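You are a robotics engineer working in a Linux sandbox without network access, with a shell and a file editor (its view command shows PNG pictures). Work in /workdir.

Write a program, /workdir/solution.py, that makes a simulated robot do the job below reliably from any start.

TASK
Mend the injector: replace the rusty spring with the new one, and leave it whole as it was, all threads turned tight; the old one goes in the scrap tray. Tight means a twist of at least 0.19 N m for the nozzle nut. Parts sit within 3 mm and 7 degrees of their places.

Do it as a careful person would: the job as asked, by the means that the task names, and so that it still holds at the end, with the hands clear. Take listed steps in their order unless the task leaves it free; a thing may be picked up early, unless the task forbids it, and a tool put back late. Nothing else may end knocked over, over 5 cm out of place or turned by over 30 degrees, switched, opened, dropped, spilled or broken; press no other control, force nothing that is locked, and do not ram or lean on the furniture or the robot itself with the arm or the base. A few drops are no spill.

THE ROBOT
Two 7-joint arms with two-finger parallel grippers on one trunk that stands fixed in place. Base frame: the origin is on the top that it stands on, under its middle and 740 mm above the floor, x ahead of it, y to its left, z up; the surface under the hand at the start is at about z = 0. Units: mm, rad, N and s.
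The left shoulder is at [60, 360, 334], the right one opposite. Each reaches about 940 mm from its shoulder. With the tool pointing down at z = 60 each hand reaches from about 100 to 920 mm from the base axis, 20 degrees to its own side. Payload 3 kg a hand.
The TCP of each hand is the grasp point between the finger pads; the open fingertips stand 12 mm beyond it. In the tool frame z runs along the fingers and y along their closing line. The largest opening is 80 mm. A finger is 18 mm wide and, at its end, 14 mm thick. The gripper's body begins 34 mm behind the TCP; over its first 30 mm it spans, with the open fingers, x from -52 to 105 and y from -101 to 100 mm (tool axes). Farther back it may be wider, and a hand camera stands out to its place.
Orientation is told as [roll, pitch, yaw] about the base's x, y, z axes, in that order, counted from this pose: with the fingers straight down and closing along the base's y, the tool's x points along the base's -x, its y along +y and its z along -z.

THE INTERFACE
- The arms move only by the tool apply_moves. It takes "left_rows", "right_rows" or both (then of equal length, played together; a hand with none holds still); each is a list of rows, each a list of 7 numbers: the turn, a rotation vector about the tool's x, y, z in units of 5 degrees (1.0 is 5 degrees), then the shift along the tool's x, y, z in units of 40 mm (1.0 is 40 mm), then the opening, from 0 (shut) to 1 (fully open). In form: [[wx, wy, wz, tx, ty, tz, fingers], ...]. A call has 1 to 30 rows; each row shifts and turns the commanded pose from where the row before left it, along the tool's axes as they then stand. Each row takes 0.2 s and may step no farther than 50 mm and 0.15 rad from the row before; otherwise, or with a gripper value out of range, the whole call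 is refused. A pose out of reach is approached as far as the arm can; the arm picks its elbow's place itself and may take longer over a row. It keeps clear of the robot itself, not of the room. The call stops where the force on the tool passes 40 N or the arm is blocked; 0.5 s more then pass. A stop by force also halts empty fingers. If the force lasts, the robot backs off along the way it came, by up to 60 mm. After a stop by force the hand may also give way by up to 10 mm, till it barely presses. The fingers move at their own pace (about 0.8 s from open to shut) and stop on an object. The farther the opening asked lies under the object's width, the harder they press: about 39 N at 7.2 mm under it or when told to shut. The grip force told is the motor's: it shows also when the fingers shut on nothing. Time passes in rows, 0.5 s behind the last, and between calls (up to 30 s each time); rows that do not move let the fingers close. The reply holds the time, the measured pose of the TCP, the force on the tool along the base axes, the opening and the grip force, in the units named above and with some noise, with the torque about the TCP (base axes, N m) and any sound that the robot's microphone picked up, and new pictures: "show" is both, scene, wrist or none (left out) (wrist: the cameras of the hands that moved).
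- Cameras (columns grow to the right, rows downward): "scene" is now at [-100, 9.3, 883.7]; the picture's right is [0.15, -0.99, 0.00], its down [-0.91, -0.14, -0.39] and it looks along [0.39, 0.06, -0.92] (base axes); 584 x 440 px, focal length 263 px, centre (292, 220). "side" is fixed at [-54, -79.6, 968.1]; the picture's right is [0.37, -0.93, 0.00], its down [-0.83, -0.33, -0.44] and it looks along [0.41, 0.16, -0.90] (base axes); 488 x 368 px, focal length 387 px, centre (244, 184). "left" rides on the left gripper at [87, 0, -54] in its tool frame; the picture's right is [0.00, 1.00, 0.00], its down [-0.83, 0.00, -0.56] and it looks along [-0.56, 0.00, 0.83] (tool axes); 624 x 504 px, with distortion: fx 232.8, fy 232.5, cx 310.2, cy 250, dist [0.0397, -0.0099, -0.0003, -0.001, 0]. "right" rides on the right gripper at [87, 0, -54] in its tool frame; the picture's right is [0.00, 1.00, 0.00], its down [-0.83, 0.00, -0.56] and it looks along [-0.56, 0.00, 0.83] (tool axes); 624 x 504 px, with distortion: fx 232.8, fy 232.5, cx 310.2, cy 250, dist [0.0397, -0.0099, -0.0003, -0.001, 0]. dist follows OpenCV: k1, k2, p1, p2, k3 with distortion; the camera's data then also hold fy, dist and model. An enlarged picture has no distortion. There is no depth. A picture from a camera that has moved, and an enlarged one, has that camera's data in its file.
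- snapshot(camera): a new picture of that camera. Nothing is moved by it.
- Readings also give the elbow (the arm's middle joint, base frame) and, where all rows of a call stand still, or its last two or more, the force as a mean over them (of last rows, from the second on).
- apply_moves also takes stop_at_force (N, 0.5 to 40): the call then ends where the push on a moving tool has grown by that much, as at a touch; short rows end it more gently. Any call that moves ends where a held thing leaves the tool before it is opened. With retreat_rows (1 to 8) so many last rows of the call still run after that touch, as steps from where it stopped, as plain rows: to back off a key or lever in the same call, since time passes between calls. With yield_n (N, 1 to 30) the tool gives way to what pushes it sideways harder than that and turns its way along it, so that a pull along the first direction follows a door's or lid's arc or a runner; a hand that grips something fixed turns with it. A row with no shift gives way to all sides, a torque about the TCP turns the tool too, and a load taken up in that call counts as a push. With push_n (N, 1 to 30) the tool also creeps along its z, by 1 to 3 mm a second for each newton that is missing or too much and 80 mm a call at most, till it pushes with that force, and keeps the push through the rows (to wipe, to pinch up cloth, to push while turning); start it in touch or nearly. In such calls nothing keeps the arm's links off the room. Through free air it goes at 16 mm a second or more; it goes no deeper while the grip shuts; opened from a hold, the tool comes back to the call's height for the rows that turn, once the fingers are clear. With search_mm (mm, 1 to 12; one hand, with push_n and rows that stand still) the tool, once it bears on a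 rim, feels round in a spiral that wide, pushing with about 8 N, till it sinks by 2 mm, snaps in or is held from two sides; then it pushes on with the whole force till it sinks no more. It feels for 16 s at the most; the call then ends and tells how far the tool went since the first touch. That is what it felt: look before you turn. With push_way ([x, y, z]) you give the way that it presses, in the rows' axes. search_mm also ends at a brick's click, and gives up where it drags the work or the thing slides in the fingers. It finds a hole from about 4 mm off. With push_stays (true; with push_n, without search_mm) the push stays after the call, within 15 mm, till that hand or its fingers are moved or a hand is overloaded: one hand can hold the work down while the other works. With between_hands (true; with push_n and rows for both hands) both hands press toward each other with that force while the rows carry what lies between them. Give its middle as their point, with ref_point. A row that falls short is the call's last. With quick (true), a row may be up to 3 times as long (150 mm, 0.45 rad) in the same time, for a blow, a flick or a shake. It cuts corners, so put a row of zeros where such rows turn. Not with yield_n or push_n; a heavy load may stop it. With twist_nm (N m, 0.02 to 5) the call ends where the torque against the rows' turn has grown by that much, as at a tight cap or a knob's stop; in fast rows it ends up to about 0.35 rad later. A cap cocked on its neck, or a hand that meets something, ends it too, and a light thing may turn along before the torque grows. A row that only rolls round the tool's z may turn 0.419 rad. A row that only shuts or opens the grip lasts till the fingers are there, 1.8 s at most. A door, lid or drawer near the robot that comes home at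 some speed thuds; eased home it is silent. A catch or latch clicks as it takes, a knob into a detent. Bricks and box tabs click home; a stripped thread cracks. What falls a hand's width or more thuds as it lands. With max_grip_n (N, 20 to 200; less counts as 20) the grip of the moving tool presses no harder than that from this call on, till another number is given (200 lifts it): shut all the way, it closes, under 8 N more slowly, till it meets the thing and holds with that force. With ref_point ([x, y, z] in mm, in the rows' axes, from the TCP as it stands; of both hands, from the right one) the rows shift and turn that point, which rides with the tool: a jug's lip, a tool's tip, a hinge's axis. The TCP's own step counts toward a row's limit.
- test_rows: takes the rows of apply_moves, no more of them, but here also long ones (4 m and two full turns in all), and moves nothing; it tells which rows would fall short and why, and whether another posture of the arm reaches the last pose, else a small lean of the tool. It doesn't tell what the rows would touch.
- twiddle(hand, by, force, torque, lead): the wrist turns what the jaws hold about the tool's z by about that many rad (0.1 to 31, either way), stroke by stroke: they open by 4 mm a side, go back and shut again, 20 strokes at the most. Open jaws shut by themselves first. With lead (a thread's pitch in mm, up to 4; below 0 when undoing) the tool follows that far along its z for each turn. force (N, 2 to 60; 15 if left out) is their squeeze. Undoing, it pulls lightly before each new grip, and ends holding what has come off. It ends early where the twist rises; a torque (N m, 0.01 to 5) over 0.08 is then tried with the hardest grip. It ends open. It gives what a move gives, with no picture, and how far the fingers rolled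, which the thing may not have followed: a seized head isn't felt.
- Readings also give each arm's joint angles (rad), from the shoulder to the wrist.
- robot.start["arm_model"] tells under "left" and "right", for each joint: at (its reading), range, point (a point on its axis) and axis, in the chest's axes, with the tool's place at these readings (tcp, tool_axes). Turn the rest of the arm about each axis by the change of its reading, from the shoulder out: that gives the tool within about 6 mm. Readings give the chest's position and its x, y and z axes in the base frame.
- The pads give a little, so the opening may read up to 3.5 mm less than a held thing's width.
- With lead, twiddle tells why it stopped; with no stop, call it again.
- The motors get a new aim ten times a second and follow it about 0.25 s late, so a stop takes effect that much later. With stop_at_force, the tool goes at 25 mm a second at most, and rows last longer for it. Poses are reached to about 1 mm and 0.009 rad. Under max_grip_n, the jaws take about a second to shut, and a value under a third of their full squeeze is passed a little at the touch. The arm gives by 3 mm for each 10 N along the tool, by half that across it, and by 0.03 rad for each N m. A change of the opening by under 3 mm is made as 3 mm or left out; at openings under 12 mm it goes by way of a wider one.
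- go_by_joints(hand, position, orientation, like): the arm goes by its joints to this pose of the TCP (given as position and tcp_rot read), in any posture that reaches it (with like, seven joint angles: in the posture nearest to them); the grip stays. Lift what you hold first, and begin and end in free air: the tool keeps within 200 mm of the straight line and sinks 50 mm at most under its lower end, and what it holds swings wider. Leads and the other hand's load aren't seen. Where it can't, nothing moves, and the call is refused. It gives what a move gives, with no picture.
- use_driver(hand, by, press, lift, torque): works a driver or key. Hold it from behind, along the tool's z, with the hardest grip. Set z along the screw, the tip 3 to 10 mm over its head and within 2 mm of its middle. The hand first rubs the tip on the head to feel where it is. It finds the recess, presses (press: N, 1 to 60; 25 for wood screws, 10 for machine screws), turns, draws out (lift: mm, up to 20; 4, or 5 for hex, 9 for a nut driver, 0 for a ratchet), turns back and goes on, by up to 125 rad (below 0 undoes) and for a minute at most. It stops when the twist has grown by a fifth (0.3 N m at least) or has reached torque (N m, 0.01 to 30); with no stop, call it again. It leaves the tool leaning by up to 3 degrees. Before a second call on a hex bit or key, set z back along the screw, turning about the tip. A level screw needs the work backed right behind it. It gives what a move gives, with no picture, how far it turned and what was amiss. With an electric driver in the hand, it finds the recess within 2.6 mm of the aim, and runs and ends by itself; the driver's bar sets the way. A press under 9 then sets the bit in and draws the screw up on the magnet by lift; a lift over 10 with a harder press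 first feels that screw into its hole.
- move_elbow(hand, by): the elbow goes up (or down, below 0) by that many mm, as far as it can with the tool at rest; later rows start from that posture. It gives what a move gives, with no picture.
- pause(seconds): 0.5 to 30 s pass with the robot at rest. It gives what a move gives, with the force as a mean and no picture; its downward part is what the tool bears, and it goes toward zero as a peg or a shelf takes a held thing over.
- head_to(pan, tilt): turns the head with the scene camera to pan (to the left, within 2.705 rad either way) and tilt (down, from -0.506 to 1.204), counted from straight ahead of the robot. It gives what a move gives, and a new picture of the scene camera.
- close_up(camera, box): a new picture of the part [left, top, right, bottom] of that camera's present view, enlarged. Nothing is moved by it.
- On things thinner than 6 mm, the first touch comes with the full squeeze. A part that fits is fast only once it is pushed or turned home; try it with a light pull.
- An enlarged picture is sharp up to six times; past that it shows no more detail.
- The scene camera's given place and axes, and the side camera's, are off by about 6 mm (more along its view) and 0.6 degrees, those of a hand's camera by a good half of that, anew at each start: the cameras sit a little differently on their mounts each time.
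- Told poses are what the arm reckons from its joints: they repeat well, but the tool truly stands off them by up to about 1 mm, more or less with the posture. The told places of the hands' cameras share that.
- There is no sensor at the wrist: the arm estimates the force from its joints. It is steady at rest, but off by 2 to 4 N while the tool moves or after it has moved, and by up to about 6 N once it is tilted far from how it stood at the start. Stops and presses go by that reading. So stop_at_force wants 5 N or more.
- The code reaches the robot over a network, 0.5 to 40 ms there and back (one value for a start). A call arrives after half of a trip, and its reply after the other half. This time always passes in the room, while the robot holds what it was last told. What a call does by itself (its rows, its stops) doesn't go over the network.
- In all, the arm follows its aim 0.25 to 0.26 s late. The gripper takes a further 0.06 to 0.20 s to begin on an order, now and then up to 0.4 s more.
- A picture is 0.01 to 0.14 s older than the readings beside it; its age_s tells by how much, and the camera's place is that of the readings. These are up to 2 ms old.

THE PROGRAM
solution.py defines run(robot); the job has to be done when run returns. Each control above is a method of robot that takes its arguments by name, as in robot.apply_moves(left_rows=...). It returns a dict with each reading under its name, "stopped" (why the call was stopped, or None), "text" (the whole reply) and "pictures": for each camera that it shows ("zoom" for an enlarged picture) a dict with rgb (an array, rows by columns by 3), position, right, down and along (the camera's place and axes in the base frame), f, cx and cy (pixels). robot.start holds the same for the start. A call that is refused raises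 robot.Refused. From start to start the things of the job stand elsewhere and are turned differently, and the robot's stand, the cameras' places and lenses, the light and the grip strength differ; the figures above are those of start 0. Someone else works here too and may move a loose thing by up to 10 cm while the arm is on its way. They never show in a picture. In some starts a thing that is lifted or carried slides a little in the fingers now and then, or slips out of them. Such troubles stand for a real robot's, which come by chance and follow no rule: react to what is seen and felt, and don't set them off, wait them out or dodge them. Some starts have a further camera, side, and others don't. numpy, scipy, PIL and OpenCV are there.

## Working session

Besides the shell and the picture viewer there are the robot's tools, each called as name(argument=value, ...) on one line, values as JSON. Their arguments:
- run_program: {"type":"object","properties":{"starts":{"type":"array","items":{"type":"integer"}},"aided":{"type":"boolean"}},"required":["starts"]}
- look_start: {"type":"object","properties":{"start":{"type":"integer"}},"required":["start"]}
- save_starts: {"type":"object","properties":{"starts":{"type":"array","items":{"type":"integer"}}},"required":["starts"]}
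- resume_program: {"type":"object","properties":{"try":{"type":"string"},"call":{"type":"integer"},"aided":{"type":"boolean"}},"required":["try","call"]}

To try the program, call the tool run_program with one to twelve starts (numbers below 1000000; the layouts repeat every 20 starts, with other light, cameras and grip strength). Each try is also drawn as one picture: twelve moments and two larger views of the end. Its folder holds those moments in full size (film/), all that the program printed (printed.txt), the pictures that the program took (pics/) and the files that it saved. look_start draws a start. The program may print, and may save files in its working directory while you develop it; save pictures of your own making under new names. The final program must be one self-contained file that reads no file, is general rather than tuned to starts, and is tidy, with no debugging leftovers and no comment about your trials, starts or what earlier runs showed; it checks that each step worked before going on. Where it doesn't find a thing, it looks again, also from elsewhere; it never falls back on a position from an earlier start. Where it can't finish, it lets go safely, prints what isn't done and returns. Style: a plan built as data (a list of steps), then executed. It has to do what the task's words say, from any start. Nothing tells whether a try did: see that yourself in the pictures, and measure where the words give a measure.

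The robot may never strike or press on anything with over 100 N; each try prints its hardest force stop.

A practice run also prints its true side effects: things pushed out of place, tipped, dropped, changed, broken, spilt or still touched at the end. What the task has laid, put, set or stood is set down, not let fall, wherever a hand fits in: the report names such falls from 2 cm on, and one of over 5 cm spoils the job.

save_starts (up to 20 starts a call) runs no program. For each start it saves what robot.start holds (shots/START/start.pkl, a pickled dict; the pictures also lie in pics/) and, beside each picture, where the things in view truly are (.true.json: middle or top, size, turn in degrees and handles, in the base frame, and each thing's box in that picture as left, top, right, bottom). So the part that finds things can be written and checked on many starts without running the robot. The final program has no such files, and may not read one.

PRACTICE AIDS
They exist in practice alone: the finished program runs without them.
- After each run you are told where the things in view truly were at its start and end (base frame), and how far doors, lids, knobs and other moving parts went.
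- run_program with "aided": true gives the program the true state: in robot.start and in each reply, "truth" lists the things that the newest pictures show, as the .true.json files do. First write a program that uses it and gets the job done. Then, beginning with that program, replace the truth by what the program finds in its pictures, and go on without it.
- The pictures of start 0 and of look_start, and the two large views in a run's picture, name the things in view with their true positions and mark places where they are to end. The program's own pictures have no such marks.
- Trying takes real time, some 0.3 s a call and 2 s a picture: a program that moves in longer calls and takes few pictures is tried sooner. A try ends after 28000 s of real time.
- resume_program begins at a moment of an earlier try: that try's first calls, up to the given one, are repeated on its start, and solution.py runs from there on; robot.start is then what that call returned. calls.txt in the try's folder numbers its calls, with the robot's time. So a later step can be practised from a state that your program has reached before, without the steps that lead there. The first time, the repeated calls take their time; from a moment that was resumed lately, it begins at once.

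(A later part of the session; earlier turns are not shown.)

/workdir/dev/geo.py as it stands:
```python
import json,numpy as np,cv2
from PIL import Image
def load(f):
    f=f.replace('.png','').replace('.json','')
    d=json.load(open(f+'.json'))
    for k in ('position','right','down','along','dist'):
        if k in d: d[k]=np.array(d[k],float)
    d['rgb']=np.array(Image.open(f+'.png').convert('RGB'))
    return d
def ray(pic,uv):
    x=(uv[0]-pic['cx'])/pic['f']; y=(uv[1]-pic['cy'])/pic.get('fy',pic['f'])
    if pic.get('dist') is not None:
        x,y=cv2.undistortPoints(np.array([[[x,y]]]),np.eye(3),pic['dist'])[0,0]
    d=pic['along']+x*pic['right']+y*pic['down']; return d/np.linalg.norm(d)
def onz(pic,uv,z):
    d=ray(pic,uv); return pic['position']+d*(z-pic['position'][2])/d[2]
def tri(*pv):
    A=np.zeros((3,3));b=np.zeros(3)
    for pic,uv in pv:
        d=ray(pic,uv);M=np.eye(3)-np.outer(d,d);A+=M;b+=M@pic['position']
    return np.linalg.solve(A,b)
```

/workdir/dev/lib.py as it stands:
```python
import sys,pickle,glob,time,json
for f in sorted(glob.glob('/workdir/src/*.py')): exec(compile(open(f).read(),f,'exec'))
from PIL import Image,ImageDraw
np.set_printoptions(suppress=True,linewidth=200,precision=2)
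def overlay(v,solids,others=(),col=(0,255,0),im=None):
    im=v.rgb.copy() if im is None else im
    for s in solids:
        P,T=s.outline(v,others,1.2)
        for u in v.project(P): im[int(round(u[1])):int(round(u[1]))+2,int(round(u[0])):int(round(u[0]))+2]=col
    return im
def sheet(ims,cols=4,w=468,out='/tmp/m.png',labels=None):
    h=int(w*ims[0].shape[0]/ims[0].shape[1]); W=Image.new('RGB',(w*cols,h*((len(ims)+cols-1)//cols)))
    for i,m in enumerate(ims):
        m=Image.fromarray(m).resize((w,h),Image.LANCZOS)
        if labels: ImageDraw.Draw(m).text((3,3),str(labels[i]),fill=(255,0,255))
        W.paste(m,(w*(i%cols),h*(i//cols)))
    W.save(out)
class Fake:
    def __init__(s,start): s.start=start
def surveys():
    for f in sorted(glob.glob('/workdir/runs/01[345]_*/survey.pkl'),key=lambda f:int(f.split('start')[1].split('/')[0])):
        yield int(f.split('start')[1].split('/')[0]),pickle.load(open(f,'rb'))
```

View /tmp/m.png

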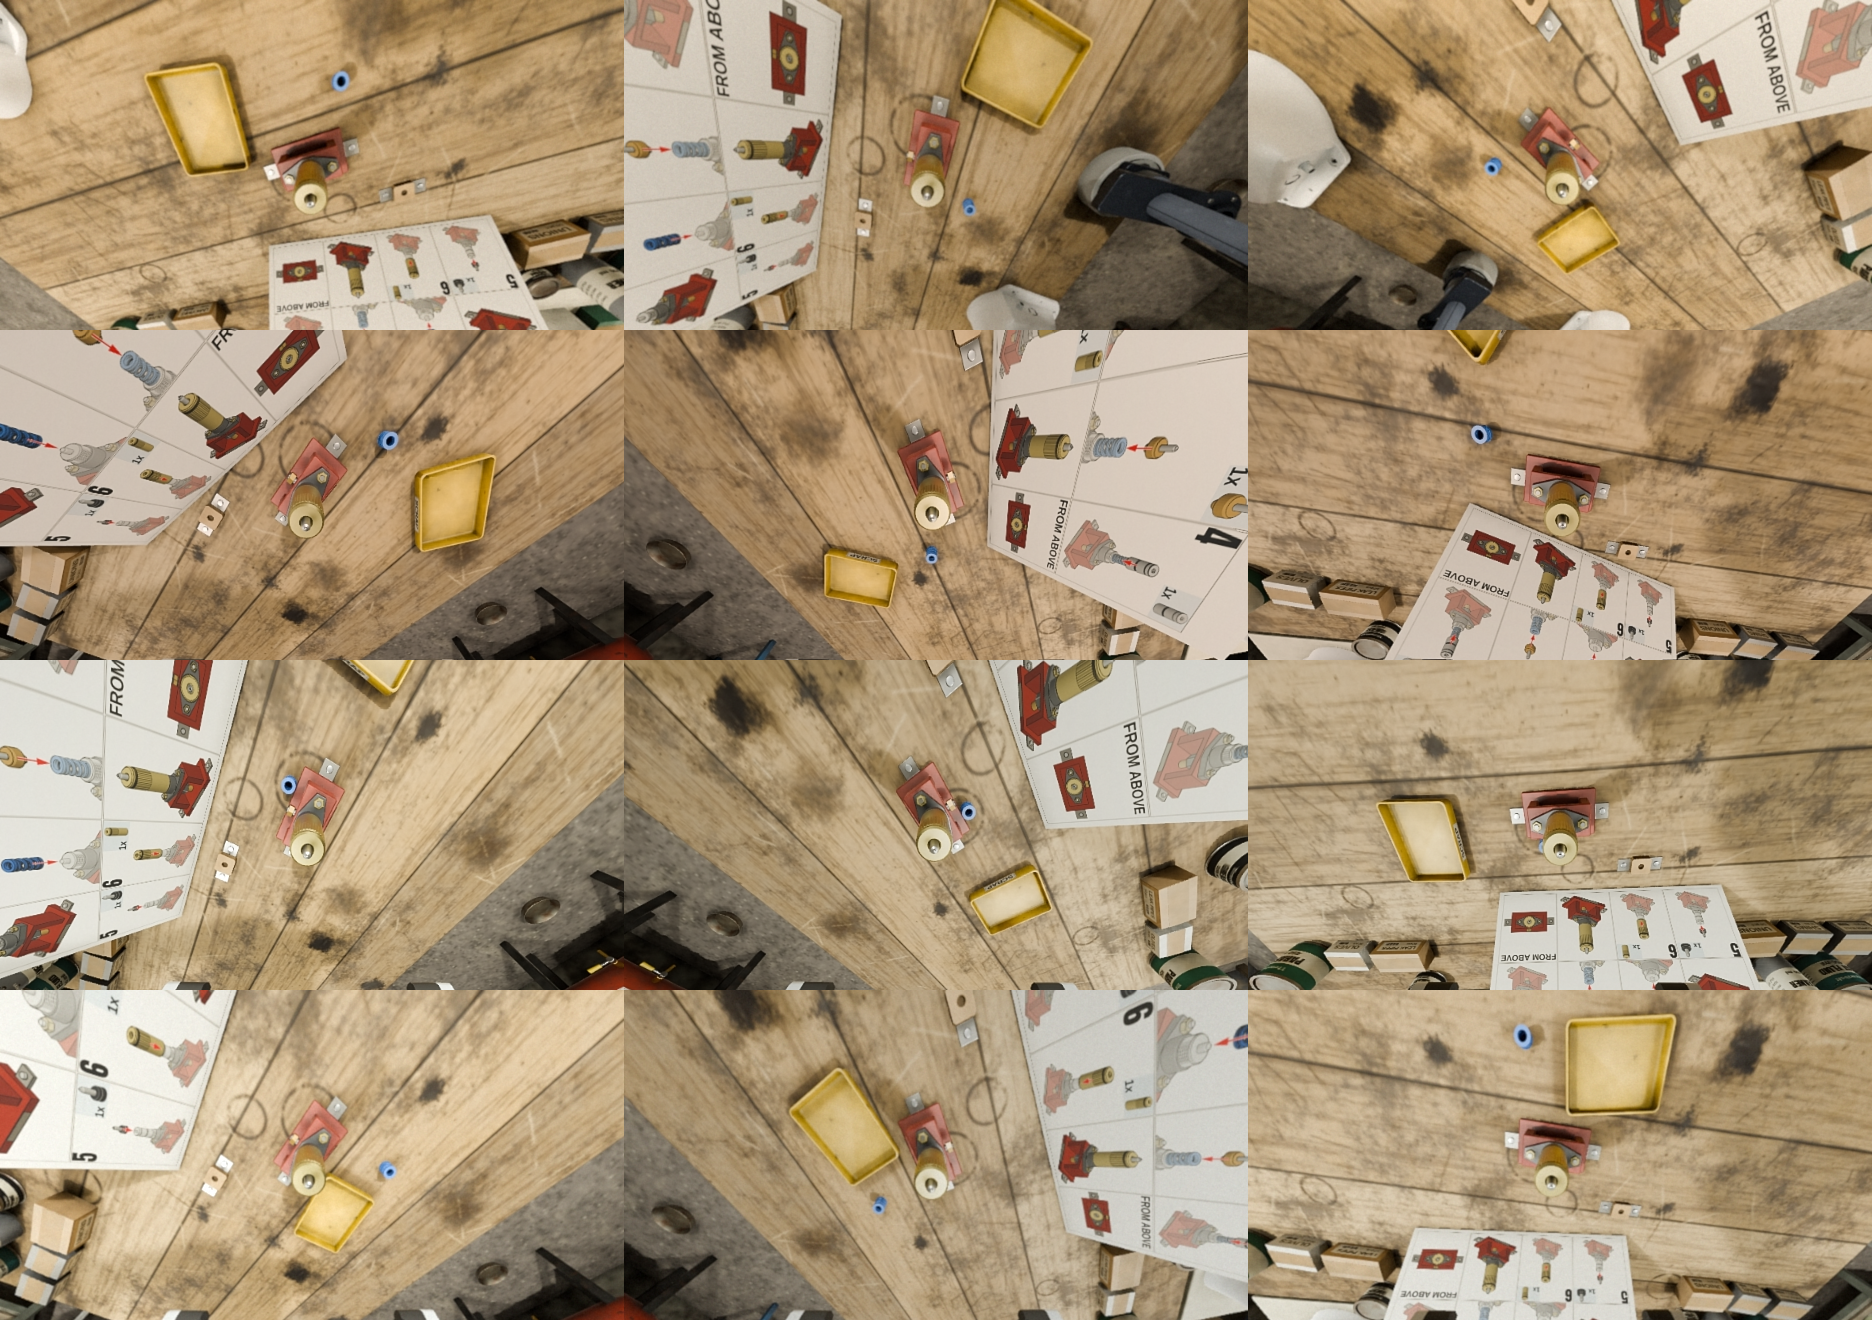

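```bash
cd /workdir; sed -i '1s/.*/import sys,pickle,glob,time,json; sys.path.insert(0,"\/workdir\/dev")/' dev/lib.py; python3 /tmp/t.py
```

```text
0 le nut [-22. -18.] 0 0.78 | le nut [ 2. -1.] -3 0.75 | p tray [-3.  4.] -1 0.64 | spring [0. 0.] 0 0.94 | eaflet [ 5. -6.] 1 0.79 2.7
mast foot [16.93  2.59 35.33] mast [(50, array([-191.,   17.,   50.])), (100, array([-119.,    7.,  100.])), (150, array([-47.,  -4., 150.])), (200, array([ 26., -14., 200.]))]
1 le nut [-13. -11.] 0 0.79 | le nut [ 2. -2.] -2 0.73 | p tray [0. 2.] 0 0.49 | spring [-0. -1.] 0 0.91 | eaflet [ 2. -4.] 1 0.70 2.4
2 le nut [-12. -13.] 0 0.68 | le nut [-1. -1.] 3 0.76 | p tray [ 0. -6.] 1 0.63 | spring [-2.  0.] 0 0.94 | eaflet [-5. -5.] -0 0.80 2.2
3 le nut [-24.   8.] 0 0.70 | le nut [-2.  1.] 1 0.75 | p tray [-1. -6.] 0 0.52 | spring [0. 1.] 0 0.90 | eaflet [-2. -4.] -1 0.74 2.4
4 le nut [-27.  12.] 0 0.75 | le nut [-2. -2.] 2 0.75 | p tray [ 2. -1.] -1 0.53 | spring [-0. -4.] 0 0.89 | eaflet [1. 2.] 0 0.75 2.5
5 le nut [-12.  12.] 0 0.75 | le nut [ 2. -2.] -1 0.75 | p tray [2. 4.] -0 0.78 | spring [0. 1.] 0 0.79 | eaflet [ 8. -2.] 0 0.68 2.6
6 le nut [-25.  -7.] 0 0.78 | le nut [-1. -2.] -2 0.70 | p tray [2. 2.] -1 0.45 | spring [0. 1.] 0 0.94 | eaflet [-1. -2.] 0 0.60 2.4
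7 le nut [-14.   9.] 0 0.60 | le nut [-0.  0.] -2 0.75 | p tray [ 0. -1.] -1 0.38 | spring [ 0. -2.] 0 0.94 | eaflet [-2.  9.] 2 0.71 2.1
8 le nut [-18.  -9.] 0 0.73 | le nut [-0.  0.] 3 0.75 | p tray [ 4. -6.] -2 0.68 | spring [-0. -1.] 0 0.94 | eaflet [-3.  4.] 1 0.76 2.2
9 le nut [-28.   7.] 0 0.83 | le nut [-3. -1.] -2 0.74 | p tray [ 4. -4.] -1 0.68 | spring [-0. -1.] 0 0.62 | eaflet [-6.  3.] 2 0.63 2.0
10 le nut [-25.   1.] 0 0.77 | le nut [-0.  0.] -4 0.75 | p tray [-1.  4.] 0 0.54 | spring [-0.  1.] 0 0.96 | eaflet [ 1. -3.] 1 0.72 2.2
11 le nut [-16.   0.] 0 0.81 | le nut [-3. -1.] 1 0.74 | p tray [-1.  0.] -0 0.52 | spring [-2. -1.] 0 0.92 | eaflet [-2.  1.] 0 0.62 2.2
13 le nut [ 3. -6.] 0 0.74 | le nut [-2. -0.] 2 0.75 | p tray [ 1. -4.] -1 0.66 | spring [2. 0.] 0 0.89 | eaflet [-3.  7.] 2 0.61 2.0
14 le nut [-10.  10.] 0 0.66 | le nut [-1. -0.] -1 0.75 | p tray [-0. -6.] 0 0.67 | spring [-1.  1.] 0 0.89 | eaflet [-2.  5.] 1 0.71 2.2
```

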